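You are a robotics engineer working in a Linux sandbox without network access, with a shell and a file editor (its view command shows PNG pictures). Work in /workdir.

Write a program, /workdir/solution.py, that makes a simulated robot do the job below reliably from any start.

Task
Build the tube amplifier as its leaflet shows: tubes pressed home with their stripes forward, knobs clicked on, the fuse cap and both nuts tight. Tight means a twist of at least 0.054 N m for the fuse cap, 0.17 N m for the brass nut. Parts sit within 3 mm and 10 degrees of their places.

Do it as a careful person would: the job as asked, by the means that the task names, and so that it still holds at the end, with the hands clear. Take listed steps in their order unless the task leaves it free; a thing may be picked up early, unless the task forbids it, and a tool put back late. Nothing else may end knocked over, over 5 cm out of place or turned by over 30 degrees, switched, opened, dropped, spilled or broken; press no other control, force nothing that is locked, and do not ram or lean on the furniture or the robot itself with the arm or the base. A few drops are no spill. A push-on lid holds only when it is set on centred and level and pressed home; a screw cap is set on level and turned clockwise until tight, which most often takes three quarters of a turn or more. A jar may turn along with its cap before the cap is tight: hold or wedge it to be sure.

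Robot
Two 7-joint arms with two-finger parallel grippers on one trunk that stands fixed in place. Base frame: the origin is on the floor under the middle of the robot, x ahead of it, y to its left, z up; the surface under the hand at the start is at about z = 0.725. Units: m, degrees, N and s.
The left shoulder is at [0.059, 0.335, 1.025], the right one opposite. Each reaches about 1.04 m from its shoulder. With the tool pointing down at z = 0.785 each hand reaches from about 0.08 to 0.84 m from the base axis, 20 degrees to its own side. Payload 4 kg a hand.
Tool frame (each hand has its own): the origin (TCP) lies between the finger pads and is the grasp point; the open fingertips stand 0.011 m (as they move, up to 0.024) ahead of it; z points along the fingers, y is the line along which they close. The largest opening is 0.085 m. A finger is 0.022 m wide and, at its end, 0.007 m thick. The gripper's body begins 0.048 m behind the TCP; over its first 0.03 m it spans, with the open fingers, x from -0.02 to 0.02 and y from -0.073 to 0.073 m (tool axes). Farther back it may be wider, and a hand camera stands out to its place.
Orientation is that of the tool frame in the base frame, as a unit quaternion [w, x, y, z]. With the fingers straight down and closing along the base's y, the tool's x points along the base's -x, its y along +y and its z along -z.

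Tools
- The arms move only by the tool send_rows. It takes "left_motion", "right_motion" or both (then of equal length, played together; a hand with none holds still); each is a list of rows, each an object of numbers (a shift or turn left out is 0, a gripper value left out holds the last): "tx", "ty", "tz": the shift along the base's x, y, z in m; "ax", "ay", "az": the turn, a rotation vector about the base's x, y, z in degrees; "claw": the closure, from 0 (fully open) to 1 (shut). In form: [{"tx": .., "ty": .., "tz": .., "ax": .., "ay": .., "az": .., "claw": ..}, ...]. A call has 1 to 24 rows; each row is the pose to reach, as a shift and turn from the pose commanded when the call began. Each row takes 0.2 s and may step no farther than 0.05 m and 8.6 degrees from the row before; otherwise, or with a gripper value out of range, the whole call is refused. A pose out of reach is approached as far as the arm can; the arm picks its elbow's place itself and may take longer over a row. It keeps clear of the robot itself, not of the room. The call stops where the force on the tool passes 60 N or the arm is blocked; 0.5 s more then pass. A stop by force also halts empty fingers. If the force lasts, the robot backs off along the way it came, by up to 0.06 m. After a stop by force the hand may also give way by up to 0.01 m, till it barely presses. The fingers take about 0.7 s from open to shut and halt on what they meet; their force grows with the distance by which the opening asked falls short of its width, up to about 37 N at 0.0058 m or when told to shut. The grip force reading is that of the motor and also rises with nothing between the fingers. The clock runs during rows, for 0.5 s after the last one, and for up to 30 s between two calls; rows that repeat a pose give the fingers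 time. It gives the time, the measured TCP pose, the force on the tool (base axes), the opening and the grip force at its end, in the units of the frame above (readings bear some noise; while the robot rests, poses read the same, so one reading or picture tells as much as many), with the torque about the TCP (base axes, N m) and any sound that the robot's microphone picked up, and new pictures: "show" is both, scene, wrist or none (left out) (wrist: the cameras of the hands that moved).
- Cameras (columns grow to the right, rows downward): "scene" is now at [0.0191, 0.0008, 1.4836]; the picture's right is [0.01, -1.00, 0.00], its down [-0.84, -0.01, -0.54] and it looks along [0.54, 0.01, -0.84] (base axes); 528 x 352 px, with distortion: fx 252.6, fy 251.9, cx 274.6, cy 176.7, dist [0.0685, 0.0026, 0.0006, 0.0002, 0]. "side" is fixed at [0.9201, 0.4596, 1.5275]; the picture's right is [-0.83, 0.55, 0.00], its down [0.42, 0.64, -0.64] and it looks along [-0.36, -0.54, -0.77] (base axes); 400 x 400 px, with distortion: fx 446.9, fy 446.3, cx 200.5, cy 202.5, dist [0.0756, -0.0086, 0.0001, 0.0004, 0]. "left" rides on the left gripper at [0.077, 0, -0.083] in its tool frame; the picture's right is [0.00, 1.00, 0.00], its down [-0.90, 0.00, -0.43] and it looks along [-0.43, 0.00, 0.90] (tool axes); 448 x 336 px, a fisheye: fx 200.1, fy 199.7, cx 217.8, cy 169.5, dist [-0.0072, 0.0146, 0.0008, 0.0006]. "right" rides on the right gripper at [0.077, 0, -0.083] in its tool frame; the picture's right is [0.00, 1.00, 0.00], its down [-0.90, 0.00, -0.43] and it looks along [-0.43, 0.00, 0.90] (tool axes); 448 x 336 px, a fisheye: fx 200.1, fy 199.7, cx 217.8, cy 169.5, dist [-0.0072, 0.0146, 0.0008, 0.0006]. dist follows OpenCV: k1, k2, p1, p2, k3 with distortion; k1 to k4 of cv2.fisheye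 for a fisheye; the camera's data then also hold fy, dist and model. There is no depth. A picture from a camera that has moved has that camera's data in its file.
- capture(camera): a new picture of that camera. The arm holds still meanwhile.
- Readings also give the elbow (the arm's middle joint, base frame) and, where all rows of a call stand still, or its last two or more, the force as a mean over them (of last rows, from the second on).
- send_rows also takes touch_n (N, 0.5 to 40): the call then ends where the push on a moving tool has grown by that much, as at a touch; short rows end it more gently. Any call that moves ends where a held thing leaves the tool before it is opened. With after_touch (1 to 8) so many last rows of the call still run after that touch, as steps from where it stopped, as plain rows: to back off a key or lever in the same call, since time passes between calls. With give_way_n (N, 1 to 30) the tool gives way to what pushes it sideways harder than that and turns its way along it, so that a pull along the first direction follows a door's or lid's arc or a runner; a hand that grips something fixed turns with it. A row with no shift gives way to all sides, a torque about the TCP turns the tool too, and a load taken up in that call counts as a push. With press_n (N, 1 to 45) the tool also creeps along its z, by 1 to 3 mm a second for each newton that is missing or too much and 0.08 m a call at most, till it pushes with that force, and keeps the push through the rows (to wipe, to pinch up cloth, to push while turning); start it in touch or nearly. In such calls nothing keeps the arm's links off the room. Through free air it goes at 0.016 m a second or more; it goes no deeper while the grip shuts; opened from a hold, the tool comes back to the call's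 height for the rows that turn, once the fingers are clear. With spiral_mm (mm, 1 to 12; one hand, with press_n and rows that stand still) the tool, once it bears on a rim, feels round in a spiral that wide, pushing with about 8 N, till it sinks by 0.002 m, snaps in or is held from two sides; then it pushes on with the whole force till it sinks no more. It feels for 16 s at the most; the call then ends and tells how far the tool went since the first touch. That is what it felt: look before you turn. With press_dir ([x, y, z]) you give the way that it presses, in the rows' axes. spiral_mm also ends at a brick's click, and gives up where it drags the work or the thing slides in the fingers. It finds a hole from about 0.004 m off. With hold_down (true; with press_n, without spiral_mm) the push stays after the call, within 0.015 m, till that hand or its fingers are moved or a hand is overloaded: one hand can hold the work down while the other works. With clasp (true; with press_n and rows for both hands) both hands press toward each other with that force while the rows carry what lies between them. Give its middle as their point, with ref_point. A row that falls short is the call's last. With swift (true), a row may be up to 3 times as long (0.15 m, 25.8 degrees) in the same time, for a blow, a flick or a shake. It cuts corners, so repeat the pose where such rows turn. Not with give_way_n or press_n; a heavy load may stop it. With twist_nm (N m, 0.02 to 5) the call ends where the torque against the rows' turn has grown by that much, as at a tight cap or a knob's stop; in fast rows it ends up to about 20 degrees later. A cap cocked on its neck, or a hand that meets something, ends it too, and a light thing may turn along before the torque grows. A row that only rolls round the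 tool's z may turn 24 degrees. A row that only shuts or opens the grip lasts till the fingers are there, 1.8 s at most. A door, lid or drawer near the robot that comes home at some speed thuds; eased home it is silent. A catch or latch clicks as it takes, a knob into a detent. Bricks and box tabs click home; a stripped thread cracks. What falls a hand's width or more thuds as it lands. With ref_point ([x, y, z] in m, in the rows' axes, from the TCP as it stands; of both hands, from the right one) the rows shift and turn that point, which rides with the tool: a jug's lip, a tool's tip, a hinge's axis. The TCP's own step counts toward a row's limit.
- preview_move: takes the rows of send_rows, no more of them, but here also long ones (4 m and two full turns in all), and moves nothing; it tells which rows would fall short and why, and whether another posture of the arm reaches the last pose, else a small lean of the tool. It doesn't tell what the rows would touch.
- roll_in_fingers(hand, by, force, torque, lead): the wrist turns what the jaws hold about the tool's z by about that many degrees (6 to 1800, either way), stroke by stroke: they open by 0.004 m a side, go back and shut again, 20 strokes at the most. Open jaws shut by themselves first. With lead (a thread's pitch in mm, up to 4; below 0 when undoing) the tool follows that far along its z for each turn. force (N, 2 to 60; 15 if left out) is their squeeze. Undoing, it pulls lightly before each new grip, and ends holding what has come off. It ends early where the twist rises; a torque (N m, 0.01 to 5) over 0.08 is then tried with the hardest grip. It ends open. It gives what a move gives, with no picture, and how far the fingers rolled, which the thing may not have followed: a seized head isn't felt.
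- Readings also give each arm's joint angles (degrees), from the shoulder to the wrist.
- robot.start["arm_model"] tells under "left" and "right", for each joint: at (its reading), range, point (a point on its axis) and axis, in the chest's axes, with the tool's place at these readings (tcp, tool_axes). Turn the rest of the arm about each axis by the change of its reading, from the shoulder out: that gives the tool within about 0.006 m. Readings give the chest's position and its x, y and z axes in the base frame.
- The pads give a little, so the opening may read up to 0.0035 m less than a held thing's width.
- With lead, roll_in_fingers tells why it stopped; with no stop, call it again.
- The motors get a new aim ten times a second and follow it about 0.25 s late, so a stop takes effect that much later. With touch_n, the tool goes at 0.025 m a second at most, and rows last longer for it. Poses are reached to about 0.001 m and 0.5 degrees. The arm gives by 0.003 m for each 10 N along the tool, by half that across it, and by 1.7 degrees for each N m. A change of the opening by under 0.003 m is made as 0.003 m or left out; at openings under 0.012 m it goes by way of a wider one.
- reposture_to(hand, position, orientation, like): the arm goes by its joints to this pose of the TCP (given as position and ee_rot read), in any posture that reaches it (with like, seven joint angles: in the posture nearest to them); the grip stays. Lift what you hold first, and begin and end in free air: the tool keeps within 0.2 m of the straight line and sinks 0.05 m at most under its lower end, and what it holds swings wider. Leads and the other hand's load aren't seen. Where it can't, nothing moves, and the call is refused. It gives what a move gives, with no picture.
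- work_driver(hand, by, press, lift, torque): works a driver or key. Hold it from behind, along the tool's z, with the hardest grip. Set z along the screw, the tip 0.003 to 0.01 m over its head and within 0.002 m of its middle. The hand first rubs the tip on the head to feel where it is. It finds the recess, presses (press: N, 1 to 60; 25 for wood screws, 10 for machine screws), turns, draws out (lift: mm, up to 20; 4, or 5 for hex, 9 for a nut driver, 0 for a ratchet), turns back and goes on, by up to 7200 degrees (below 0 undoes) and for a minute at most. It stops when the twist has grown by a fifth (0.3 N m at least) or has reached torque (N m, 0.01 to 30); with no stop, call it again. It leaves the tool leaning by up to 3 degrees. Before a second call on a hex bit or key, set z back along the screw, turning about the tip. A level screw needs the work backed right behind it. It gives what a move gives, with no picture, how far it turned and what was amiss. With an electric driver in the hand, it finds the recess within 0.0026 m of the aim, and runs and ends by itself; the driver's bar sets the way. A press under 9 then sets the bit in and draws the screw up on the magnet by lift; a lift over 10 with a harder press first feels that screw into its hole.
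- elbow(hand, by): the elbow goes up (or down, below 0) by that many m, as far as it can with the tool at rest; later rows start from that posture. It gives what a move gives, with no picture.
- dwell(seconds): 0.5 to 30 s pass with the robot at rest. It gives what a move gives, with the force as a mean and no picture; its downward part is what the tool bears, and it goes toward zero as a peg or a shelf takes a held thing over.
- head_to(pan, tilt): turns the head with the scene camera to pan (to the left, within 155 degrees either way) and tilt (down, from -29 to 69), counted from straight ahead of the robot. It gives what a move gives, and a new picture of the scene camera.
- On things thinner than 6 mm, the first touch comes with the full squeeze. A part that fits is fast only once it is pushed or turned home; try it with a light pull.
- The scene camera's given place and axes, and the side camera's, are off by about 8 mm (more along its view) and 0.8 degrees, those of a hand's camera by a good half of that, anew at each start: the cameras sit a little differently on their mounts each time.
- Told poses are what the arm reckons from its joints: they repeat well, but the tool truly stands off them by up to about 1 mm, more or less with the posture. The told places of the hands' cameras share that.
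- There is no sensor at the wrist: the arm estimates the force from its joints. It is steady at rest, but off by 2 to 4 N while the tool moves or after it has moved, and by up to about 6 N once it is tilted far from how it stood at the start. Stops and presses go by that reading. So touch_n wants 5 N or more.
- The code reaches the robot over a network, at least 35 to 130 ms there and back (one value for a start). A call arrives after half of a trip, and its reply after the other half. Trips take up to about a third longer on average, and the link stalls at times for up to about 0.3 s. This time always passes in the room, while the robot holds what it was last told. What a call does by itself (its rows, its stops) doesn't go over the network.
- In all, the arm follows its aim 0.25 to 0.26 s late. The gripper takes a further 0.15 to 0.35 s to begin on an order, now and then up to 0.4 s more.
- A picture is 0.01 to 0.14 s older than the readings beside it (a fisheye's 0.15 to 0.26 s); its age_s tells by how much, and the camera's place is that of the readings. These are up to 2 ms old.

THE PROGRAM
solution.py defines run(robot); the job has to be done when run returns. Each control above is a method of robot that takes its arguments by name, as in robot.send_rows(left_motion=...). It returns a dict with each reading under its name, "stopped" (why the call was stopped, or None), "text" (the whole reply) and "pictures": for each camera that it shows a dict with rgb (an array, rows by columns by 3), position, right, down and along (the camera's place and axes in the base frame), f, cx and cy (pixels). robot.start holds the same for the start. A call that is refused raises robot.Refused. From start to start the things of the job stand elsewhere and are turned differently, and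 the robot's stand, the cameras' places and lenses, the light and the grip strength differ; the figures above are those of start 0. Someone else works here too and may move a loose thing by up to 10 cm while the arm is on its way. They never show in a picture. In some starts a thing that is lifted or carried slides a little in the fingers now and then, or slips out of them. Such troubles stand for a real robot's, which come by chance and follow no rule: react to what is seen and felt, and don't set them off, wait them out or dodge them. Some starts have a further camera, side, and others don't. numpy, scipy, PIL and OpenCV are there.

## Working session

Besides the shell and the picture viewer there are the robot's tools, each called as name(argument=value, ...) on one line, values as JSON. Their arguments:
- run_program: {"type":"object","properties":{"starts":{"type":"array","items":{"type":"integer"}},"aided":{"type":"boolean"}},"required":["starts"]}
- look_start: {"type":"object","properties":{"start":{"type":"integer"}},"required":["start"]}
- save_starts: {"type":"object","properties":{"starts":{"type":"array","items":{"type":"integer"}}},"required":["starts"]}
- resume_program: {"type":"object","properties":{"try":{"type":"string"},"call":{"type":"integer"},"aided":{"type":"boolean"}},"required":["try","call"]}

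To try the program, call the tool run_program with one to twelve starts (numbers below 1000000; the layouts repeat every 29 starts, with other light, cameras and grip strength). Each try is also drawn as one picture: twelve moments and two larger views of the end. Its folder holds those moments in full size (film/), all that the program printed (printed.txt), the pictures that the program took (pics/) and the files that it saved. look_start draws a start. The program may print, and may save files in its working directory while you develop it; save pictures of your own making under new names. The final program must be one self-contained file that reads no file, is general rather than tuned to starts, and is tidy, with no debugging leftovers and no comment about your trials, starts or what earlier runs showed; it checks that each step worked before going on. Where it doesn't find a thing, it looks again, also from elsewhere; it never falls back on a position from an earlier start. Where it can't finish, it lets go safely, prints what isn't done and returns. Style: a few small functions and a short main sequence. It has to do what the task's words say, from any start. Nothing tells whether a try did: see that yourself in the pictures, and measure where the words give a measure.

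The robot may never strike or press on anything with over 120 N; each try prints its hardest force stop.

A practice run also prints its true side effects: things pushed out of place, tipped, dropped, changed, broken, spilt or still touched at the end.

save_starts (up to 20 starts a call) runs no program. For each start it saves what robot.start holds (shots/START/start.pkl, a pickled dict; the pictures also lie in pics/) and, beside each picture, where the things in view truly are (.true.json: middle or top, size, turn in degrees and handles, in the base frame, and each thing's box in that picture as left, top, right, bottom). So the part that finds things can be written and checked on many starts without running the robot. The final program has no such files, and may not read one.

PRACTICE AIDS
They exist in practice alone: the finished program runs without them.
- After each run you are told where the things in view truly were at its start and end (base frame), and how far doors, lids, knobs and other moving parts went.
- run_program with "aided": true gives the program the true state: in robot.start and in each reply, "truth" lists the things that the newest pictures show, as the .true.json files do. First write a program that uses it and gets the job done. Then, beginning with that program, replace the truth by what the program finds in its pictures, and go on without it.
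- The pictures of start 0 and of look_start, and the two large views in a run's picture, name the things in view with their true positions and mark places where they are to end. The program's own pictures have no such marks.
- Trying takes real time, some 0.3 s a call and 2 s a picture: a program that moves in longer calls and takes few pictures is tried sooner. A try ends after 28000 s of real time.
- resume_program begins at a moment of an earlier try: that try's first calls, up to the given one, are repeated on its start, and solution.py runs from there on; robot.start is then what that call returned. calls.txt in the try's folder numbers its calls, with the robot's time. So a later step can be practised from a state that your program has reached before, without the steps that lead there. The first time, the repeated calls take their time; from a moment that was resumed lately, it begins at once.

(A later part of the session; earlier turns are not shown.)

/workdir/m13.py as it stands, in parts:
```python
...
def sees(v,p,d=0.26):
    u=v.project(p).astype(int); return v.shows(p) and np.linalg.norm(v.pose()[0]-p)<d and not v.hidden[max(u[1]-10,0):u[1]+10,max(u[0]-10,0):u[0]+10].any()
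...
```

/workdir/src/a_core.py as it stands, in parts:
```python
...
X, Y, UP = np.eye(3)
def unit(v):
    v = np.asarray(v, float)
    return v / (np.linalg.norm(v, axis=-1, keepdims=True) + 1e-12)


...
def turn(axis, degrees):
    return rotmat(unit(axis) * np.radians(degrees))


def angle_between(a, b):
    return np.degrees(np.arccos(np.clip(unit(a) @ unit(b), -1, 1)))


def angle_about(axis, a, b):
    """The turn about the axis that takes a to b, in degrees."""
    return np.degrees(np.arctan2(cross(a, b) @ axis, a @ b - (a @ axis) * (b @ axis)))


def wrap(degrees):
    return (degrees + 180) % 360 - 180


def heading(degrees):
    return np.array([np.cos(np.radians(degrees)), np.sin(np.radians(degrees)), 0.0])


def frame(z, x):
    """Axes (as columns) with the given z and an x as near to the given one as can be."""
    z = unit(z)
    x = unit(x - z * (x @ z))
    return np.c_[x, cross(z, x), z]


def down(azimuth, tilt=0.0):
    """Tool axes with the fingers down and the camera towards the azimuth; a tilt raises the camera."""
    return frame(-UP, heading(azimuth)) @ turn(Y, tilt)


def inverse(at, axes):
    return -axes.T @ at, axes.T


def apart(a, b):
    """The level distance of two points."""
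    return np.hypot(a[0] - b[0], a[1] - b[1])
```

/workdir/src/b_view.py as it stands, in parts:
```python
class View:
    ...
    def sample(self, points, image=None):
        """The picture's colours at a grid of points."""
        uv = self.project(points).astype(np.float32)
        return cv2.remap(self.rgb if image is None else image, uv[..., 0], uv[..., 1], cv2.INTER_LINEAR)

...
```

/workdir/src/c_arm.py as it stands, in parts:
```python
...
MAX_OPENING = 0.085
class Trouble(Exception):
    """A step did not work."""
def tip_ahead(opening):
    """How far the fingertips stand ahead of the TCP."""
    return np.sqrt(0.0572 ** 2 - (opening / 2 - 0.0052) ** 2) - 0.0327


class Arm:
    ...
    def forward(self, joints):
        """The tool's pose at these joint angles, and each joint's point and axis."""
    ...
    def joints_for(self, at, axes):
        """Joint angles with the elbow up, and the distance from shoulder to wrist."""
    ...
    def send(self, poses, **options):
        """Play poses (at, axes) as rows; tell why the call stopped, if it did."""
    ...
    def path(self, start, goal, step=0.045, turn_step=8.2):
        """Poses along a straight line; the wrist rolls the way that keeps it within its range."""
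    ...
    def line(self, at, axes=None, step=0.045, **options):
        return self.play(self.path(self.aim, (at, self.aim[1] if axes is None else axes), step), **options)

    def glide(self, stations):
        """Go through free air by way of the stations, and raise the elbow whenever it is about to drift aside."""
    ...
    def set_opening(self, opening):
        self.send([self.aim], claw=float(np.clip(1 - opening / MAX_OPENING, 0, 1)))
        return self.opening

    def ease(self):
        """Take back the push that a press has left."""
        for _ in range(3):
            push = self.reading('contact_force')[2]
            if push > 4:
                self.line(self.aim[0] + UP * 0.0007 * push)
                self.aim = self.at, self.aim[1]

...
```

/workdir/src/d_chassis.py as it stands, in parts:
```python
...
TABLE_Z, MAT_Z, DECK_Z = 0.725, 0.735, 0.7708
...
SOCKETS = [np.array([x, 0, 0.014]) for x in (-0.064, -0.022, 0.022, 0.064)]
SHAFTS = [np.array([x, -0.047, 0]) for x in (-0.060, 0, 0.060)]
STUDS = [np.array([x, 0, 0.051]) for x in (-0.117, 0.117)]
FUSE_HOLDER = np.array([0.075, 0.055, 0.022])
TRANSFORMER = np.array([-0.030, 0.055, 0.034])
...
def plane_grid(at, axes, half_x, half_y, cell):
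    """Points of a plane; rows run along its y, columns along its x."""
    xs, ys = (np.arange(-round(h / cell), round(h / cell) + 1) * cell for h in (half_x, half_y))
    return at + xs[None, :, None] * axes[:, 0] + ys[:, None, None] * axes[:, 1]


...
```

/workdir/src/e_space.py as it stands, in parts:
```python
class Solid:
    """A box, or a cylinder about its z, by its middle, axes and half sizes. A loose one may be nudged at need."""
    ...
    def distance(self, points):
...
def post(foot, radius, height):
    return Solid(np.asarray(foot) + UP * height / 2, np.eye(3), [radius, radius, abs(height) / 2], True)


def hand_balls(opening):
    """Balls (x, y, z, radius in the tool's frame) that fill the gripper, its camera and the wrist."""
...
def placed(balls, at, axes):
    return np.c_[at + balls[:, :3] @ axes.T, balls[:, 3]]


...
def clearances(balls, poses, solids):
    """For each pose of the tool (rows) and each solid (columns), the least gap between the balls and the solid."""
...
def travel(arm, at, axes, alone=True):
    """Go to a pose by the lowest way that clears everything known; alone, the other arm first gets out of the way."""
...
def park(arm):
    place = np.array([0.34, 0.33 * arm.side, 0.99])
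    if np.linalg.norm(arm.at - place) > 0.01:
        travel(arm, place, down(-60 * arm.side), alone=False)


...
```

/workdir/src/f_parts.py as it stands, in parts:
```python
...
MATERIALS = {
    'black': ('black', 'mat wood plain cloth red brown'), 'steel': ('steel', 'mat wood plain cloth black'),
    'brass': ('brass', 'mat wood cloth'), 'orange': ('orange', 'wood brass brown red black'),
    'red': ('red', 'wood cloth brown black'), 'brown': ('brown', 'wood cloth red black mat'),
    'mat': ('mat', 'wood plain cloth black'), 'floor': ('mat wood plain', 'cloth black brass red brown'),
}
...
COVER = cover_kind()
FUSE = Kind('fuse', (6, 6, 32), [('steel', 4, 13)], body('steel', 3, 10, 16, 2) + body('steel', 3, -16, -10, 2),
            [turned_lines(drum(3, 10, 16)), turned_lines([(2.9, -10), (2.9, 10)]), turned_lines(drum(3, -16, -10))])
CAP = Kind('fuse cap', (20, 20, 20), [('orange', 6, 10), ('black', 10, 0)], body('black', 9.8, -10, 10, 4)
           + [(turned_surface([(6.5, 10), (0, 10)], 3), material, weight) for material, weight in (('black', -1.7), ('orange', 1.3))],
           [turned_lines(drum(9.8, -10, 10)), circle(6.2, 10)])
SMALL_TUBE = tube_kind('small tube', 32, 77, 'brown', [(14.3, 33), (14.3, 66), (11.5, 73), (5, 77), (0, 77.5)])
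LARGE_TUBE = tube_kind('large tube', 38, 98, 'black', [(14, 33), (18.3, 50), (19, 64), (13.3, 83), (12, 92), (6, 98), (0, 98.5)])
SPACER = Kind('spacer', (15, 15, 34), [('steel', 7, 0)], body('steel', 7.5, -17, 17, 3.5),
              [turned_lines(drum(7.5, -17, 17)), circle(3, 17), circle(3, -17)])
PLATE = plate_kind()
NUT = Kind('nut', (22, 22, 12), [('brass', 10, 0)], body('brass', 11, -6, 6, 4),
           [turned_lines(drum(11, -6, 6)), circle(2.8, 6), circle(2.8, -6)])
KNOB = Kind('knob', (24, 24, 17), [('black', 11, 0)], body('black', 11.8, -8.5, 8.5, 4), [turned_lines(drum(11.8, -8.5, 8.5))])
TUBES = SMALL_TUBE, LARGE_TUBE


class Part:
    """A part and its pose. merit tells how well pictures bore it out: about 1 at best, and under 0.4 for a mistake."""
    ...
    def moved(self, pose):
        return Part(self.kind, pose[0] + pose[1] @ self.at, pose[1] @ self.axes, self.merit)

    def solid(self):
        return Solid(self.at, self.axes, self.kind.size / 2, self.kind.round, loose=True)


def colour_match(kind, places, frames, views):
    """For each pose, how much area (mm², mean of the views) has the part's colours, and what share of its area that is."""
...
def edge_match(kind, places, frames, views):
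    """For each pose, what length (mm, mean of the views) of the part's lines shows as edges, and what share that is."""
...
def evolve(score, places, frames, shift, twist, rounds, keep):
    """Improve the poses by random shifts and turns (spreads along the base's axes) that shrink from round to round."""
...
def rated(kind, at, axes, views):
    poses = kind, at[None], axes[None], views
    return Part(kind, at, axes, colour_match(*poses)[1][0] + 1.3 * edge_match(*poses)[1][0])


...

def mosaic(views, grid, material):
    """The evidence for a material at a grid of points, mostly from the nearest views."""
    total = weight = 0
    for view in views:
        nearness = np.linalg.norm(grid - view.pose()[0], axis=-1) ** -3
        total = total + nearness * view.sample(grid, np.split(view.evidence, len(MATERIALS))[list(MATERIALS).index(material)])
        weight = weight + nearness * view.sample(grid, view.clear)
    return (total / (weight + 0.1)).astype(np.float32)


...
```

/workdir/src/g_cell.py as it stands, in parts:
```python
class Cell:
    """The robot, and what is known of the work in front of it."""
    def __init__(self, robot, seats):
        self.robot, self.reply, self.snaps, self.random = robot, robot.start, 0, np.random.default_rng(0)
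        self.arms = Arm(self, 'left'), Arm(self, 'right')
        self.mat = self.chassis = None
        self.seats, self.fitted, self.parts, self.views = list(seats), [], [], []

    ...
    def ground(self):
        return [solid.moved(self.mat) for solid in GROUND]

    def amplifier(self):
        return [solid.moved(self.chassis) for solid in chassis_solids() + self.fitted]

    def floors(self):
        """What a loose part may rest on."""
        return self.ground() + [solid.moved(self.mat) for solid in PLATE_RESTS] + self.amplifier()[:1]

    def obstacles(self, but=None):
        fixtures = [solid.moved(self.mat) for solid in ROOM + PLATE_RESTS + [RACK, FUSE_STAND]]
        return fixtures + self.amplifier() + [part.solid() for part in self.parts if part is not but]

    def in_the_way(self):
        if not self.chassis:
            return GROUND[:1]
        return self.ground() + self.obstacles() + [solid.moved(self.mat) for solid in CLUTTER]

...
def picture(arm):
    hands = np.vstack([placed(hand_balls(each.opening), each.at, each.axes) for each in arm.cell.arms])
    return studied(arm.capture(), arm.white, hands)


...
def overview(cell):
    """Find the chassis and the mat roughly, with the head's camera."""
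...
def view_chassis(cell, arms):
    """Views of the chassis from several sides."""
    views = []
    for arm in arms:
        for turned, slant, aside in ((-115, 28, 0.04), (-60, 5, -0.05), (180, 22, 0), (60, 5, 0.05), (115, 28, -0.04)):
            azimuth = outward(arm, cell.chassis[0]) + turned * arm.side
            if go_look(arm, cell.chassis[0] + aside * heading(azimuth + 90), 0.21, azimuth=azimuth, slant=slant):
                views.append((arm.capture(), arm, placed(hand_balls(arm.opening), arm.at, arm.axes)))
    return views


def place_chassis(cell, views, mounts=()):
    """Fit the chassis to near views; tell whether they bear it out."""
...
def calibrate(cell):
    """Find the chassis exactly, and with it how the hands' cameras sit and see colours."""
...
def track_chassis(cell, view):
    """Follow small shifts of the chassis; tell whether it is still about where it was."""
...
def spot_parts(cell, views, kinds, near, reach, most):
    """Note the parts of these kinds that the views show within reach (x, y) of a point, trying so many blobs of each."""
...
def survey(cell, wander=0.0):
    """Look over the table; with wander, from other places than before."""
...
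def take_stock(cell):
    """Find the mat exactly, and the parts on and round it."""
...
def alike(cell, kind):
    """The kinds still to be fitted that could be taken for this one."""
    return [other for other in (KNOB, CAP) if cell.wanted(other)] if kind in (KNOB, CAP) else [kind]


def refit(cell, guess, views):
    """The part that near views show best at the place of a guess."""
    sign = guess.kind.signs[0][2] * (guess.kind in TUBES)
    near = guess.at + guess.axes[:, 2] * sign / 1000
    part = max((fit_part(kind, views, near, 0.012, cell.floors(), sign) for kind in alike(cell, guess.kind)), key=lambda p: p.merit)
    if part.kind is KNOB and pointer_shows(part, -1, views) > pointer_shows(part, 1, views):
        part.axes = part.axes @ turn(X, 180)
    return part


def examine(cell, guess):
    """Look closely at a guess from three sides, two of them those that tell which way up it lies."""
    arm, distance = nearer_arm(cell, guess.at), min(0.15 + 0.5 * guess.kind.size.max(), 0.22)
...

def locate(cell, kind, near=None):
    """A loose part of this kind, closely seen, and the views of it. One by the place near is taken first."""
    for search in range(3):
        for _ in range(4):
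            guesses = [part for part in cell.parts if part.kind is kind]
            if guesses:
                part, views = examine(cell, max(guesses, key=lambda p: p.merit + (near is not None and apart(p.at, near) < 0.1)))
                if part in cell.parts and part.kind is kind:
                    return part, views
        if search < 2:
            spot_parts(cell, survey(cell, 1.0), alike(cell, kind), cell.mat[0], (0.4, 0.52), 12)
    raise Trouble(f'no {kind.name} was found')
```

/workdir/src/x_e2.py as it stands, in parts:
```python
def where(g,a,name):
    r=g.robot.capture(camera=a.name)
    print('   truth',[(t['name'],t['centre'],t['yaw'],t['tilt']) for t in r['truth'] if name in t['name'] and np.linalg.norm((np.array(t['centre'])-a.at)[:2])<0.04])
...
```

```bash
cd /workdir; python - <<'E'
s=open('src/g_cell.py').read()
a=s.index('def locate')
s=s[:a]+'''def locate(cell, kind):
    """A loose part of this kind, closely seen, and the views of it."""
    def promise(part):
        on_deck = cell.amplifier()[0].distance(part.at) < part.kind.height / 2 + 0.003 and part.at[2] > DECK_Z
        return part.merit + on_deck - 0.3 * sum(apart(part.at, place) < 0.015 for place in cell.failed_grips)

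    for search in range(3):
        for _ in range(4):
            guesses = [part for part in cell.parts if part.kind is kind and promise(part) > 0]
            if guesses:
                part, views = examine(cell, max(guesses, key=promise))
                if part in cell.parts and part.kind is kind:
                    return part, views
        if search < 2:
            spot_parts(cell, survey(cell, 1.0), alike(cell, kind), cell.mat[0], (0.4, 0.52), 12)
    raise Trouble(f'no {kind.name} was found')
'''
s=s.replace("self.seats, self.fitted, self.parts, self.views = list(seats), [], [], []","self.seats, self.fitted, self.parts, self.views, self.failed_grips = list(seats), [], [], [], []")
s=s.replace("(-60, 5, -0.05), (180, 22, 0), (60, 5, 0.05)","(-60, 12, -0.05), (180, 22, 0), (60, 12, 0.05)")
s=s.replace("""        part.axes = part.axes @ turn(X, 180)
    return part""","""        part.axes = part.axes @ turn(X, 180)
    if part.kind in SYMMETRIC and part.tilt > 90:
        part.axes = part.axes @ turn(X, 180)
    if part.kind in TUBES:
        part.axes = frame(part.axes[:, 2], -Y)
    return part""")
open('src/g_cell.py','w').write(s)
s=open('src/f_parts.py').read()
s=s.replace("TUBES = SMALL_TUBE, LARGE_TUBE\n","TUBES, SYMMETRIC = (SMALL_TUBE, LARGE_TUBE), (FUSE, SPACER, PLATE, NUT)\n")
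open('src/f_parts.py','w').write(s)
E
cat > src/h_hold.py <<'E'


class Seat:
    """Where a part is to sit, in the chassis's frame: its foot, and the height at which that first meets its place."""

    def __init__(self, kind, name, place, height, rim):
        self.kind, self.name, self.foot, self.drop = kind, name, np.r_[place[:2], height], rim - height
        self.spins = [0] if kind in TUBES else range(0, 360, 15 if kind.round else 180)

    def part(self, spin=0):
        return Part(self.kind, self.foot + UP * self.kind.height / 2, turn(UP, spin))

    def solids(self):
        if self.kind is LARGE_TUBE:
            return [post(self.foot, radius, height) for radius, height in ((0.019, 0.071), (0.016, 0.081), (0.0133, 0.097))]
        part = self.part()
        return [Solid(part.at, part.axes, part.kind.size / 2 - 0.0012 * (self.kind is SMALL_TUBE), part.kind.round)]


class Hold(Part):
    """A part's pose in the tool's frame. width is what lies between the fingers, style tells where they are on it."""

    def __init__(self, kind, at, axes, width, style):
        super().__init__(kind, at, axes)
        self.width, self.style = width, style

    @property
    def lean(self):
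        """The tool's tilt when the part is upright."""
        return angle_about(Y, self.axes[:, 2], -UP)

    def posed(self, at, axes):
        return Hold(self.kind, at, axes, self.width, self.style)

    def spun(self, degrees):
        return self.posed(self.at, self.axes @ turn(UP, degrees))

    def tool_for(self, part):
        axes = part.axes @ self.axes.T
        return part.at - axes @ self.at, axes


ANY_LEAN, TOP_LEAN = range(-180, 180, 10), range(-30, 31, 10)
SIDE_LEAN = [side * lean for side in (-1, 1) for lean in range(60, 131, 10)]
# Ways to grip, in mm: style, width, height over the foot, how far the fingertips reach past that point, leans.
GRIPS = {
    COVER: [('top', 42, 26, (8, 0), ANY_LEAN), ('long', 74, 20, (8, 0, -8), ANY_LEAN)],
    FUSE: [('top', 6, 28, (3.5,), TOP_LEAN), ('side', 6, 29, (1.5,), SIDE_LEAN + [-50, -40, 40, 50])],
    CAP: [('top', 20, 11, (5, 2, -1), ANY_LEAN)],
    SMALL_TUBE: [('top', 28.8, 55, (8,), TOP_LEAN), ('base', 31, 21, (9, 4), SIDE_LEAN), ('glass', 28.8, 50, (8, 4), SIDE_LEAN)],
    LARGE_TUBE: [('top', 38, 60, (9,), TOP_LEAN), ('base', 31, 21, (9, 4), SIDE_LEAN), ('glass', 38, 58, (9, 4), SIDE_LEAN)],
    SPACER: [('top', 15.5, 24, (6, 3, 0), ANY_LEAN)],
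    PLATE: [('top', 56, 2.5, (5, 1.5), range(-35, 36, 5))],
    NUT: [('top', 22.5, 6, (4, 1.5, -1), ANY_LEAN)],
    KNOB: [('top', 24, 9, (5, 2, -1), ANY_LEAN)],
}
STAGING, PASSING = 2.0, 1.2


@cache
def holds(kind):
    """Pairs (cost, hold) for all the ways to grip a kind of part, but for their spin about its axis."""
    found = []
    for style, width, height, depths, leans in GRIPS[kind]:
        for depth, lean in product(depths, leans):
            axes = down(0, lean).T @ turn(UP, 90 * (style == 'long'))
            at = UP * (tip_ahead(width / 1000) - depth / 1000) + axes[:, 2] * (kind.height / 2 - height / 1000)
            found.append((0.08 * (depths[0] - depth), Hold(kind, at, axes, width / 1000, style)))
    return found


def spins(hold):
    return [hold.spun(spin) for spin in range(0, 360, 15 if hold.kind.round else 180)]


def cheapest(choices, extra):
    """Of rows (cost, ...), the one whose cost with extra(...) added is least. extra is asked only where it matters."""
    best = (np.inf, None)
    for cost, *rest in sorted(choices, key=lambda choice: choice[0]):
        if cost >= best[0]:
            break
        best = min(best, (cost + extra(*rest), rest), key=lambda choice: choice[0])
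    return best


def stretch(arm, pose, way):
    """The cost to the arm of a pose and of the way out of it."""
    tilt = angle_between(pose[1][:, 2], -UP)
    return np.inf if tilt > 62 else (tilt / 45) ** 2 + (arm.strain(*pose) + arm.strain(pose[0] + way, pose[1])) / 2


def crowding(pose, opening, way, solids):
    """The cost of what comes near the hand at a pose and on the way out of it."""
    gaps = clearances(hand_balls(opening), [(pose[0] + share * way, pose[1]) for share in (0, 0.15, 0.4, 0.7, 1)], solids).min(0)
    if any(gap < 0 and not solid.loose for gap, solid in zip(gaps, solids)):
        return np.inf
    return np.sum(np.clip(1 - gaps / 0.004, 0, 2.5) ** 2)


def clutter(pose, opening, views):
    """The cost of the fingers standing where no view shows bare floor."""
    points = placed(hand_balls(opening), *pose)[None, :, :3]
    fingers = hand_balls(opening)[:, 2] > -0.035
    bare = np.max([view.sample(points, material_map(view, 'floor'))[0] - 1 + view.sample(points, view.clear)[0] for view in views], 0)
    return 6 * np.mean(np.clip(-bare, 0, 1)[fingers] * (points[0, fingers, 2] < 0.79))


def seat_plan(arm, hold, seat):
    """The cost of setting a part that is so held on its seat, and the best spin for it there."""
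    cell, way = arm.cell, UP * (seat.drop + 0.015)
    if abs(hold.lean) > (52 if seat.kind is FUSE else 36) or hold.style not in ('top', 'side'):
        return np.inf, None
    poses = {spin: hold.tool_for(seat.part(spin).moved(cell.chassis)) for spin in seat.spins}
    solids = cell.obstacles()
    cost, best = cheapest([(stretch(arm, pose, way) + abs(hold.lean) / 40, spin) for spin, pose in poses.items()],
                          lambda spin: crowding(poses[spin], hold.width + 0.006, way, solids))
    return cost, best and best[0]


def free_spots(cell, but=None):
    """The two best places on the bare table before the mat."""
    grid = plane_grid(cell.mat[0] + [-0.25, 0, TABLE_Z], np.eye(3), 0.08, 0.28, 0.02)
    room = np.min([solid.distance(grid + UP * 0.015) for solid in cell.obstacles(but)], 0)
    bare = ndimage.minimum_filter(mosaic(cell.views, grid, 'floor'), 3)
    score = np.minimum(room, 0.11) + 0.05 * np.minimum(bare, 0) - 0.25 * np.hypot(grid[..., 0] - 0.42, 0.5 * grid[..., 1])
    first = grid.reshape(-1, 3)[score.argmax()]
    return first, grid.reshape(-1, 3)[(score * 1 - (np.linalg.norm(grid - first, axis=2) < 0.1)).argmax()]


def table_plan(arm, hold, spots):
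    """The cost of laying a part that is so held on the table, upright if it can stand, and the tool's pose for that."""
    solids, choices = arm.cell.obstacles(), []
    for quarter in (0,) if hold.kind is PLATE else (-1, 1) if hold.kind in TUBES + (FUSE,) else (-1, 0, 1):
        for spot, azimuth in product(spots, range(0, 360, 20)):
            axes = down(azimuth, wrap(hold.lean - 90 * quarter))
            hull = (hold.at + hold.kind.hull @ hold.axes.T) @ axes.T
            at = np.r_[(spot - axes @ hold.at)[:2], spot[2] - hull[:, 2].min()]
            choices.append((stretch(arm, (at, axes), UP * 0.03) + 2.5 * STAGING * abs(quarter), (at, axes), at + hull))

    def hindrance(pose, hull):
        blocked = min(solid.distance(hull).min() for solid in solids) < 0.01
        return np.inf if blocked else crowding(pose, hold.width + 0.012, -0.04 * pose[1][:, 2], solids + arm.cell.ground())

    cost, best = cheapest(choices, hindrance)
    return cost, best and best[0]


class Prospects:
    """What it costs, from each way of holding a part, to get it to its seat."""

    def __init__(self, cell, seat):
        self.seat, self.spots = seat, free_spots(cell)
        upright = [hold for _, hold in holds(seat.kind) if abs(hold.lean) < 36]
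        self.least = {arm: cheapest([(abs(hold.lean) / 40, each) for hold in upright
                                     for each in (spins(hold) if seat.kind in TUBES else [hold])],
                                    lambda hold: seat_plan(arm, hold, seat)[0])[0] for arm in cell.arms}

    def direct(self, arm, hold):
        return seat_plan(arm, hold, self.seat)[0]

    def staged(self, arm, hold):
        return STAGING + table_plan(arm, hold, self.spots)[0] + min(self.least.values())

    def passed(self, arm, hold):
        """By passing a tube from hand to hand."""
        if hold.style == 'base':
            return PASSING + self.least[arm.other] + 2 * (hold.lean < 0) * (hold.lean > -100)
        return 2 * PASSING + self.least[arm]


def way_out(hold, axes):
    """The shift that takes the open fingers off a part."""
    behind = tip_ahead(hold.width) - (hold.at + hold.kind.hull @ hold.axes.T)[:, 2].min()
    return -axes[:, 2] * np.clip(behind + 0.015, 0.04, 0.07)


def pick_plan(cell, part, views, seat):
    """The best arm, hold and opening to take a part with, and whether it has to go by way of the table."""
    prospects, kind = Prospects(cell, seat), part.kind
    on_edge = abs(cell.ground()[1].distance(np.r_[part.at[:2], MAT_Z - 0.009]) + 0.001) < 0.016 and part.at[2] < MAT_Z + kind.height / 2 - 0.002
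    steady = kind in TUBES + (COVER, FUSE, PLATE) or (part.tilt < 12 and not (on_edge and part.at[2] > TABLE_Z + kind.height / 2 + 0.002))
    solids, choices = cell.ground() + cell.obstacles(but=part), []
    ends = [part] + [Part(kind, part.at, part.axes @ turn(X, 180))] * (kind in SYMMETRIC)

    @cache
    def onward(arm, hold, spun):
        direct = prospects.direct(arm, spun) if steady else np.inf
        if kind in TUBES:
            direct = min(direct, prospects.passed(arm, hold))
        return min((direct, False), (staged(arm, hold) if direct > STAGING else np.inf, True))

    staged = cache(prospects.staged)
    for arm, end, (cost, hold) in product(cell.arms, ends, holds(kind)):
        for spun in spins(hold):
            pose = spun.tool_for(end)
            if pose[1][2, 2] < -0.45 and (effort := stretch(arm, pose, UP * 0.03)) < np.inf:
                doubt = 0.4 * cell.random.random() * sum(apart(part.at, place) < 0.03 for place in cell.failed_grips)
                choices += [(cost + effort + doubt + narrow, arm, hold, spun, end, min(hold.width + play, MAX_OPENING))
                            for play, narrow in ((0.02, 0), (0.009, 0.6))]

    def hindrance(arm, hold, spun, end, opening):
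        pose = spun.tool_for(end)
        cost = crowding(pose, opening, way_out(hold, pose[1]), solids)
        return cost if cost == np.inf else cost + clutter(pose, opening, views) + onward(arm, hold, spun if kind in TUBES else hold)[0]

    _, best = cheapest(choices, hindrance)
    if not best:
        cell.failed_grips.append(part.at)
        raise Trouble(f'no way to grip the {kind.name}')
    arm, hold, spun, end, opening = best
    return arm, spun, spun.tool_for(end), opening, onward(arm, hold, spun if kind in TUBES else hold)[1]
E
cat > src/i_handle.py <<'E'


def close_on(arm, hold):
    """Shut the fingers; tell whether they meet something of the right width."""
    return -0.0035 < arm.set_opening(0) - hold.width < 0.003


def let_go(arm, play, way):
    """Open the fingers by so much and take them away."""
    opening, arm.hold = arm.opening, None
    arm.set_opening(opening + play)
    arm.line(arm.aim[0] + way, step=0.015)


def grasp(arm, part, hold, pose, opening):
    cell, way = arm.cell, way_out(hold, pose[1])
    arm.set_opening(opening)
    travel(arm, pose[0] + way, pose[1])
    if rated(part.kind, part.at, part.axes, [picture(arm)]).merit < 0.25:
        cell.failed_grips.append(part.at)
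        raise Trouble(f'the {part.kind.name} is no longer where it was')
    for _ in range(2):
        if arm.line(*pose, step=0.005, touch_n=6):
            arm.line(arm.aim[0] + 0.001 * unit(way))
        if np.linalg.norm(arm.at - pose[0]) < 0.0045:
            break
    short = arm.axes.T @ (pose[0] - arm.at) * [1, 0, 1]
    if np.linalg.norm(short) > 0.0045 or not close_on(arm, hold):
        cell.failed_grips.append(part.at)
        arm.set_opening(opening)
        arm.line(pose[0] + way, step=0.015)
        raise Trouble(f'the grip on the {part.kind.name} failed')
    cell.parts.remove(part)
    arm.hold = hold.posed(hold.at + short, hold.axes)
    arm.line(arm.aim[0] + UP * 0.03, step=0.008)


def put_down(arm):
    """Lay what the hand holds on the bare table."""
    _, pose = table_plan(arm, arm.hold, free_spots(arm.cell))
    if not pose:
        raise Trouble(f'no place to lay the {arm.hold.kind.name} down')
    travel(arm, pose[0] + UP * 0.022, pose[1])
    for _ in range(2):
        if arm.at[2] > pose[0][2] + 0.0015:
            arm.line(pose[0] - UP * 0.004, step=0.003, touch_n=6)
    part, way = arm.hold.moved((arm.at, arm.axes)), way_out(arm.hold, pose[1])
    part.merit = 2
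    arm.cell.parts.append(part)
    let_go(arm, 0.014, way)


def refit_hold(arm, views, shift, twist):
    """The hold as views (in the tool's frame) show it: the part may lie anyhow between the fingers' faces."""
    hold, kind = arm.hold, arm.hold.kind
    size = np.sqrt(kind.size.max() * kind.width) * 1000

    def score(places, frames):
        strayed = np.linalg.norm(places - hold.at, axis=1) / shift + np.degrees(np.linalg.norm(frames[:, :, 2] - hold.axes[:, 2], axis=1)) / twist
        return (colour_match(kind, places, frames, views)[0] / size ** 2 + edge_match(kind, places, frames, views)[0] / size
                - 0.03 * strayed)

    places, frames = evolve(score, hold.at[None], hold.axes[None], np.array([shift, 0, shift]), [0, twist, 0], 7, 1)
    return hold.posed(places[0], frames[0])


def in_tool(arm, view):
    return view.moved(inverse(arm.at, arm.axes))


def hands_gap(hold, theirs, opening):
    """The least gap between a hand with one hold on a part and the other hand on its way to another."""
    at, axes = theirs.tool_for(hold)
    own = hand_balls(hold.width + 0.016)
    other = np.vstack([placed(hand_balls(opening), at - back * axes[:, 2], axes) for back in (0, 0.02, 0.05)])
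    return np.min(np.linalg.norm(own[:, None, :3] - other[:, :3], axis=2) - own[:, 3:] - other[:, 3])


def meeting_plan(arm, offers):
    """Of the offers (cost, hold for the other hand) the best, and where the tube should be held out for it."""
    hold, other, solids = arm.hold, arm.other, arm.cell.in_the_way()
    towards = other.side if hold.style == 'base' else arm.side
    places = []
    for x, z, azimuth, rise, spin in product((0.33, 0.39, 0.45), (0.83, 0.88, 0.94), (55, 80, 105, 130), (15, 35, 55), range(0, 360, 20)):
        axes = frame(heading(azimuth * towards) + UP * np.tan(np.radians(rise)), UP) @ turn(UP, spin)
        tube = Part(hold.kind, np.array([x, 0, z]), axes)
        pose = hold.tool_for(tube)
        if pose[1][2, 2] < -0.3 and (strain := arm.strain(*pose)) < 1:
            places.append((strain + (z - 0.83) / 0.08 + (1 + pose[1][2, 2]) ** 2, tube))

    def hindrance(theirs, tube):
        own, pose = hold.tool_for(tube), theirs.tool_for(tube)
        rolls = [(own[0], own[1] @ turn(UP, roll)) for roll in range(0, 360, 60 if hold.style == 'top' else 360)]
        poses = [(pose[0] - back * pose[1][:, 2], pose[1]) for back in (0, 0.08)]
        strain = np.inf if pose[1][2, 2] > -0.3 else max(other.strain(*each) for each in poses) + (1 + pose[1][2, 2]) ** 2
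        if theirs.style == 'top':
            rolls += [(pose[0], pose[1] @ turn(UP, roll)) for roll in range(60, 360, 60)]
        return strain if strain > 3 or clearances(hand_balls(0.06), rolls + poses, solids).min() > 0.015 else np.inf

    @cache
    def place_for(theirs):
        if hands_gap(hold, theirs, theirs.width + 0.024) < 0.003:
            return np.inf, None
        return cheapest(places, lambda tube: hindrance(theirs, tube))

    least = min([cost for cost, _ in places], default=0)
    _, best = cheapest([(cost + least, theirs) for cost, theirs in offers], lambda theirs: max(place_for(theirs)[0] - least - 0.4, 0))
    if not best:
        raise Trouble(f'the hands cannot meet with the {hold.kind.name}')
    return best[0], place_for(best[0])[1][0]


def meet(arm, offers):
    """Hold the tube out, and bring the other hand to just short of the best of the offered holds."""
    theirs, tube = meeting_plan(arm, offers)
    travel(arm, *arm.hold.tool_for(tube))
    arm.other.set_opening(theirs.width + 0.024)
    at, axes = theirs.tool_for(tube)
    travel(arm.other, at - 0.08 * axes[:, 2], axes, alone=False)
    return theirs


def hand_over(giver, theirs):
    taker = giver.other
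    giver.hold = refit_hold(giver, [in_tool(giver, picture(arm)) for arm in (giver, taker)], 0.004, 12)
    at, axes = theirs.tool_for(giver.hold.moved((giver.at, giver.axes)))
    if taker.strain(at, axes) == np.inf or angle_between(axes[:, 2], taker.axes[:, 2]) > 20:
        return giver
    taker.line(at - 0.07 * axes[:, 2], axes, step=0.015)
    taker.line(at, step=0.005, touch_n=8)
    if np.linalg.norm(taker.at - at) > 0.004 or not close_on(taker, theirs):
        taker.set_opening(theirs.width + 0.024)
        taker.line(at - 0.08 * axes[:, 2], step=0.015)
        raise Trouble(f'the {theirs.kind.name} could not be handed over')
    taker.hold = theirs
    let_go(giver, 0.016, -0.08 * giver.axes[:, 2])
    return taker


def stripe_shows(tube, view):
    """For every other degree round a tube's base, how much of a light streak a view shows there, and how well it sees."""
    normals = np.array([heading(angle) for angle in range(0, 360, 2)]) @ tube.axes.T
    grid = tube.at + 0.0155 * normals + (np.linspace(0.016, 0.028, 9) - tube.kind.height / 2)[:, None, None] * tube.axes[:, 2]
    light = np.median(view.sample(grid)[..., 1], 0) / 255
    sight = np.clip(np.sum(unit(view.pose()[0] - grid[4]) * normals, 1) - 0.4, 0, 0.3) * view.sample(grid, view.clear).mean(0)
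    return light - np.maximum(np.roll(light, 6), np.roll(light, -6)), sight


def read_stripe(arm):
    """Turn the tube before the other hand's camera, to learn how it is held and where its stripe is."""
    roll = arm.side * arm.joints_for(*arm.aim)[0][6]
    at, axes = arm.aim
    views = []
    for wanted in np.arange(-150, 151, 50) * (-1 if roll > 0 else 1):
        arm.glide([(at, axes @ turn(UP, roll - wanted))])
        views.append(in_tool(arm, picture(arm.other)))
    hold = arm.hold = refit_hold(arm, views, 0.003, 6)
    streaks, sights = map(np.array, zip(*[stripe_shows(polish(hold, [view], 0.0008, 0, 4), view) for view in views]))
    streaks = ndimage.gaussian_filter1d(streaks, 1, mode='wrap')
    steady = np.where(sights > 0.05, ndimage.maximum_filter1d(streaks, 5, mode='wrap'), 1).min(0) * (sights.max(0) > 0.05)
    score = steady + (streaks * sights).sum(0) / (sights.sum(0) + 0.05)
    if score.max() < 0.1:
        raise Trouble(f'the stripe of the {hold.kind.name} was not seen')
    arm.hold = hold.spun(2 * score.argmax() + 90)


def pass_tube(arm, seat):
    """Pass a tube between the hands until one holds it so that it can go in with its stripe forward."""
    prospects, known, met = Prospects(arm.cell, seat), False, False
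    for _ in range(7):
        if arm.hold.style == 'base':
            offers = [(cost + prospects.direct(arm.other, each), each) for cost, hold in holds(seat.kind) if hold.style == 'top'
                      for each in spins(hold)]
            offers = offers if known else [(abs(each.lean) / 10, each) for _, each in offers if abs(each.lean) < 15]
        else:
            offers = [(abs(hold.lean - 90) / 30, each) for cost, hold in holds(seat.kind)
                      if hold.style == 'base' and cost == 0 and 65 < hold.lean < 115 for each in spins(hold)[::2]]
        if arm.hold.style == 'top':
            if not met:
                meet(arm, offers)
            read_stripe(arm)
            known = True
            if prospects.direct(arm, arm.hold) < prospects.least[arm] + 1.5:
                return arm
        arm, met = hand_over(arm, meet(arm, offers)), True
    raise Trouble(f'no good hold on the {seat.kind.name}')


def fetch(cell, seat):
    """The arm that has taken a part for this seat; none if the part first had to be laid down anew."""
    part, views = locate(cell, seat.kind)
    arm, hold, pose, opening, staged = pick_plan(cell, part, views, seat)
    grasp(arm, part, hold, pose, opening)
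    if staged:
        return put_down(arm)
    return pass_tube(arm, seat) if seat.kind in TUBES else arm
E
cat > src/j_build.py <<'E'


SEATS = ([Seat(COVER, 'cover', TRANSFORMER, 0, 0.034), Seat(FUSE, 'fuse', FUSE_HOLDER, 0, 0.022),
          Seat(CAP, 'fuse cap', FUSE_HOLDER, 0.0187, 0.032)]
         + [Seat(SMALL_TUBE, f'{name} small tube', SOCKETS[i], 0.002, 0.014) for name, i in (('left', 1), ('right', 2))]
         + [Seat(LARGE_TUBE, f'{name} large tube', SOCKETS[i], 0.002, 0.014) for name, i in (('left', 0), ('right', 3))]
         + [Seat(SPACER, f'{name} spacer', stud, 0, 0.051) for name, stud in zip(('left', 'right'), STUDS)]
         + [Seat(PLATE, 'guard plate', np.zeros(3), 0.034, 0.099)]
         + [Seat(NUT, f'{name} nut', stud, 0.045, 0.051) for name, stud in zip(('left', 'right'), STUDS)]
         + [Seat(KNOB, f'{name} knob', shaft, 0.0035, 0.013) for name, shaft in zip(('left', 'middle', 'right'), SHAFTS)])
# For what is screwed on: pitch, the most turns it can take, the twist to stop at, and how far the grip is asked to give.
THREADS = {CAP: (0.0013, 4, 0.14, 0.0048), NUT: (0.001, 9, 0.25, 0.01)}


def find_chassis_again(arm):
    overview(arm.cell)
    if not place_chassis(arm.cell, [view for view, _, _ in view_chassis(arm.cell, [arm])]):
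        raise Trouble('the chassis was not found again')


def hover(arm, seat):
    """Bring the part to just over its seat, checking on the chassis and on the hold."""
    cell = arm.cell
    for _ in range(3):
        _, spin = seat_plan(arm, arm.hold, seat)
        if spin is None:
            break
        at, axes = arm.hold.tool_for(seat.part(spin).moved(cell.chassis))
        travel(arm, at + UP * (seat.drop + 0.015), axes)
        view = picture(arm)
        if not track_chassis(cell, view):
            find_chassis_again(arm.other)
            continue
        check_hold(arm, view)
        at, axes = arm.hold.tool_for(seat.part(spin).moved(cell.chassis))
        arm.line(at + cell.chassis[1][:, 2] * (seat.drop + 0.006), axes, step=0.005)
        return
    raise Trouble(f'the {seat.name} could not be brought over its place')


def check_hold(arm, view):
    pass


def gap(arm, seat):
    """How far the held part is over its seat."""
    part = arm.hold.moved((arm.at, arm.axes)).moved(inverse(*arm.cell.chassis))
    return (part.at - seat.part().at)[2]


def press(arm, poses, force, **options):
    return arm.send(poses, press_n=force, press_dir=list(-arm.cell.chassis[1][:, 2]), **options)


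def find_keyway(arm, seat):
    """Turn a tube to and fro on its socket until its key drops in."""
    up, turned = arm.cell.chassis[1][:, 2], 0
    for angle in (8, 0, -8, -16, -24, -16, -8, 0, 8, 16, 24, 16, 8, 0):
        if gap(arm, seat) < 0.005:
            return
        at, axes = arm.aim
        middle, R = at + axes @ arm.hold.at, turn(up, angle - turned)
        press(arm, [(middle + R @ (at - middle), R @ axes)] * 4, 8)
        turned = angle


def lower(arm, seat):
    """Lower the part on to its seat, feeling for the way in where it meets a rim."""
    up, slack = arm.cell.chassis[1][:, 2], 0.0012 if seat.kind is CAP else 0.003
    for attempt in range(4):
        arm.line(arm.aim[0] - up * (max(gap(arm, seat), 0) + 0.003), step=0.004, touch_n=6)
        if gap(arm, seat) < slack + 0.001 * attempt:
            return
        if seat.kind in TUBES and (gap(arm, seat) < 0.0105) != attempt % 2:
            find_keyway(arm, seat)
        else:
            press(arm, [arm.aim] * 4, 9, spiral_mm=3 + attempt)
        arm.ease()
        if gap(arm, seat) < slack + 0.001:
            return
    raise Trouble(f'the {seat.name} does not go on to its place')


def press_home(arm, snaps):
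    """Press ever harder until a snap is heard; tell whether it was."""
    for force in (18, 24, 30):
        if arm.cell.snaps == snaps:
            press(arm, [arm.aim] * 6, force)
    arm.ease()
    return arm.cell.snaps > snaps


def press_on_top(arm, seat, snaps):
    """Press a part home with closed fingertips."""
    top = seat.part().moved(arm.cell.chassis).at + UP * seat.kind.height / 2
    arm.set_opening(0)
    at = top - arm.aim[1][:, 2] * tip_ahead(0)
    arm.line(at + UP * 0.012, step=0.01)
    home = arm.line(at - UP * 0.004, step=0.003, touch_n=6) and press_home(arm, snaps)
    arm.line(at + UP * 0.03, step=0.01)
    return home


def insert(arm, seat):
    cell, snaps, pressed = arm.cell, arm.cell.snaps, seat.kind in TUBES + (KNOB,)
    hover(arm, seat)
    lower(arm, seat)
    home = not pressed or press_home(arm, snaps)
    rise = np.linalg.norm(way_out(arm.hold, arm.axes))
    let_go(arm, 0.006, cell.chassis[1][:, 2] * rise)
    cell.unsure = seat
    if not (home or press_on_top(arm, seat, snaps)):
        raise Trouble(f'the {seat.name} did not snap home')
    check_seated(arm, seat)


def check_seated(arm, seat):
    pass


def screw_plan(cell, seat):
    """The arm and the middle pose for quarter turns on a part on its thread."""
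    hold, solids = next(hold for _, hold in holds(seat.kind) if hold.lean == 0), cell.obstacles()
    poses = {spin: hold.tool_for(seat.part(spin).moved(cell.chassis)) for spin in range(0, 360, 15)}

    def sweep(spin):
        return [poses[(spin + turned) % 360] for turned in (-45, -15, 15, 45)]

    choices = [(max(stretch(arm, pose, UP * 0.03) for pose in sweep(spin)), arm, spin) for arm in cell.arms for spin in poses]
    _, best = cheapest(choices, lambda arm, spin: max(crowding((at - UP * 0.004, axes), hold.width + 0.009, UP * 0.03, solids)
                                                      for at, axes in sweep(spin)))
    if not best:
        raise Trouble(f'no room to turn the {seat.name}')
    return best[0], hold, best[1]


def tighten(cell, seat):
    """Screw a part down by quarter turns until the twist stops two of them early."""
    pitch, turns, twist, give = THREADS[seat.kind]
    arm, hold, spin = screw_plan(cell, seat)
    up, opening, stops = cell.chassis[1][:, 2], hold.width + 0.009, 0
    at, axes = hold.tool_for(seat.part(spin + 45).moved(cell.chassis))
    arm.set_opening(opening)
    travel(arm, at + up * 0.03, axes)
    arm.line(at, step=0.005, touch_n=6)
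    for stroke in range(4 * turns):
        width = arm.set_opening(hold.width - give)
        if abs(width - hold.width) > 0.003:
            break
        goal = at - up * 0.0012, turn(up, -90) @ axes
        stopped = arm.play(arm.path(arm.aim, goal, turn_step=10), twist_nm=twist)
        stops = stops + 1 if stopped and (not stops or angle_between(arm.axes[:, 0], axes[:, 0]) < 50) else 0
        at = at + (arm.at - at) * [0.5, 0.5, 0] - up * pitch / 4 * (stroke < 2.5 * turns)
        arm.set_opening(opening)
        if stops == 2:
            break
        arm.play(arm.path(arm.aim, (at, axes), turn_step=22.5))
    arm.set_opening(opening)
    arm.line(arm.aim[0] + up * 0.035, step=0.012)
    if stops < 2:
        raise Trouble(f'the {seat.name} did not get tight')


def recover(cell):
    """Free the hands after a trouble, and note where a lost part is to be looked for."""
    for arm in cell.arms:
        if arm.hold and arm.opening < 0.6 * arm.hold.width:
            lost, arm.hold = arm.hold.moved((arm.at, arm.axes)), None
            lost.at[2] -= min(floor.distance(lost.at) for floor in cell.floors()) - lost.kind.width / 2
            cell.parts.append(Part(lost.kind, lost.at, np.eye(3), 2))
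        arm.ease()
        if arm.at[2] < 0.9:
            arm.line(arm.aim[0] + UP * 0.04, step=0.01)
    if cell.unsure:
        part, cell.unsure = cell.unsure.part().moved(cell.chassis), None
        cell.parts.append(Part(part.kind, part.at, part.axes, 2))
    for arm in cell.arms:
        if arm.hold:
            put_down(arm)


def fit(cell, seat):
    """Bring a part to a seat and make it fast there; tell whether that was done."""
    troubled = False
    for _ in range(10):
        try:
            if troubled:
                recover(cell)
            troubled = False
            if arm := fetch(cell, seat):
                insert(arm, seat)
                if seat.kind in THREADS:
                    tighten(cell, seat)
                return True
        except (Trouble, cell.robot.Refused) as trouble:
            print(f'{seat.name}: {trouble}')
            troubled = True
    return False


def run(robot):
    cell = Cell(robot, SEATS)
    try:
        calibrate(cell)
        take_stock(cell)
        while cell.seats and fit(cell, cell.seats[0]):
            seat, cell.unsure = cell.seats.pop(0), None
            cell.fitted += seat.solids()
            cell.parts = [part for part in cell.parts if cell.wanted(part.kind)]
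        recover(cell)
        for arm in cell.arms:
            park(arm)
    except (Trouble, robot.Refused) as trouble:
        print(trouble)
    print('Not done: ' + ', '.join(seat.name for seat in cell.seats) if cell.seats else 'The amplifier is built.')
E
python - <<'E'
s=open('src/f_parts.py').read()
s=s.replace("def mosaic(views, grid, material):","def material_map(view, material):\n    return np.split(view.evidence, len(MATERIALS))[list(MATERIALS).index(material)]\n\n\ndef mosaic(views, grid, material):")
s=s.replace("view.sample(grid, np.split(view.evidence, len(MATERIALS))[list(MATERIALS).index(material)])","view.sample(grid, material_map(view, material))")
open('src/f_parts.py','w').write(s)
s=open('src/g_cell.py').read()
s=s.replace("self.mat = self.chassis = None","self.mat = self.chassis = self.unsure = None")
open('src/g_cell.py','w').write(s)
E
```

```text
(no output)
```

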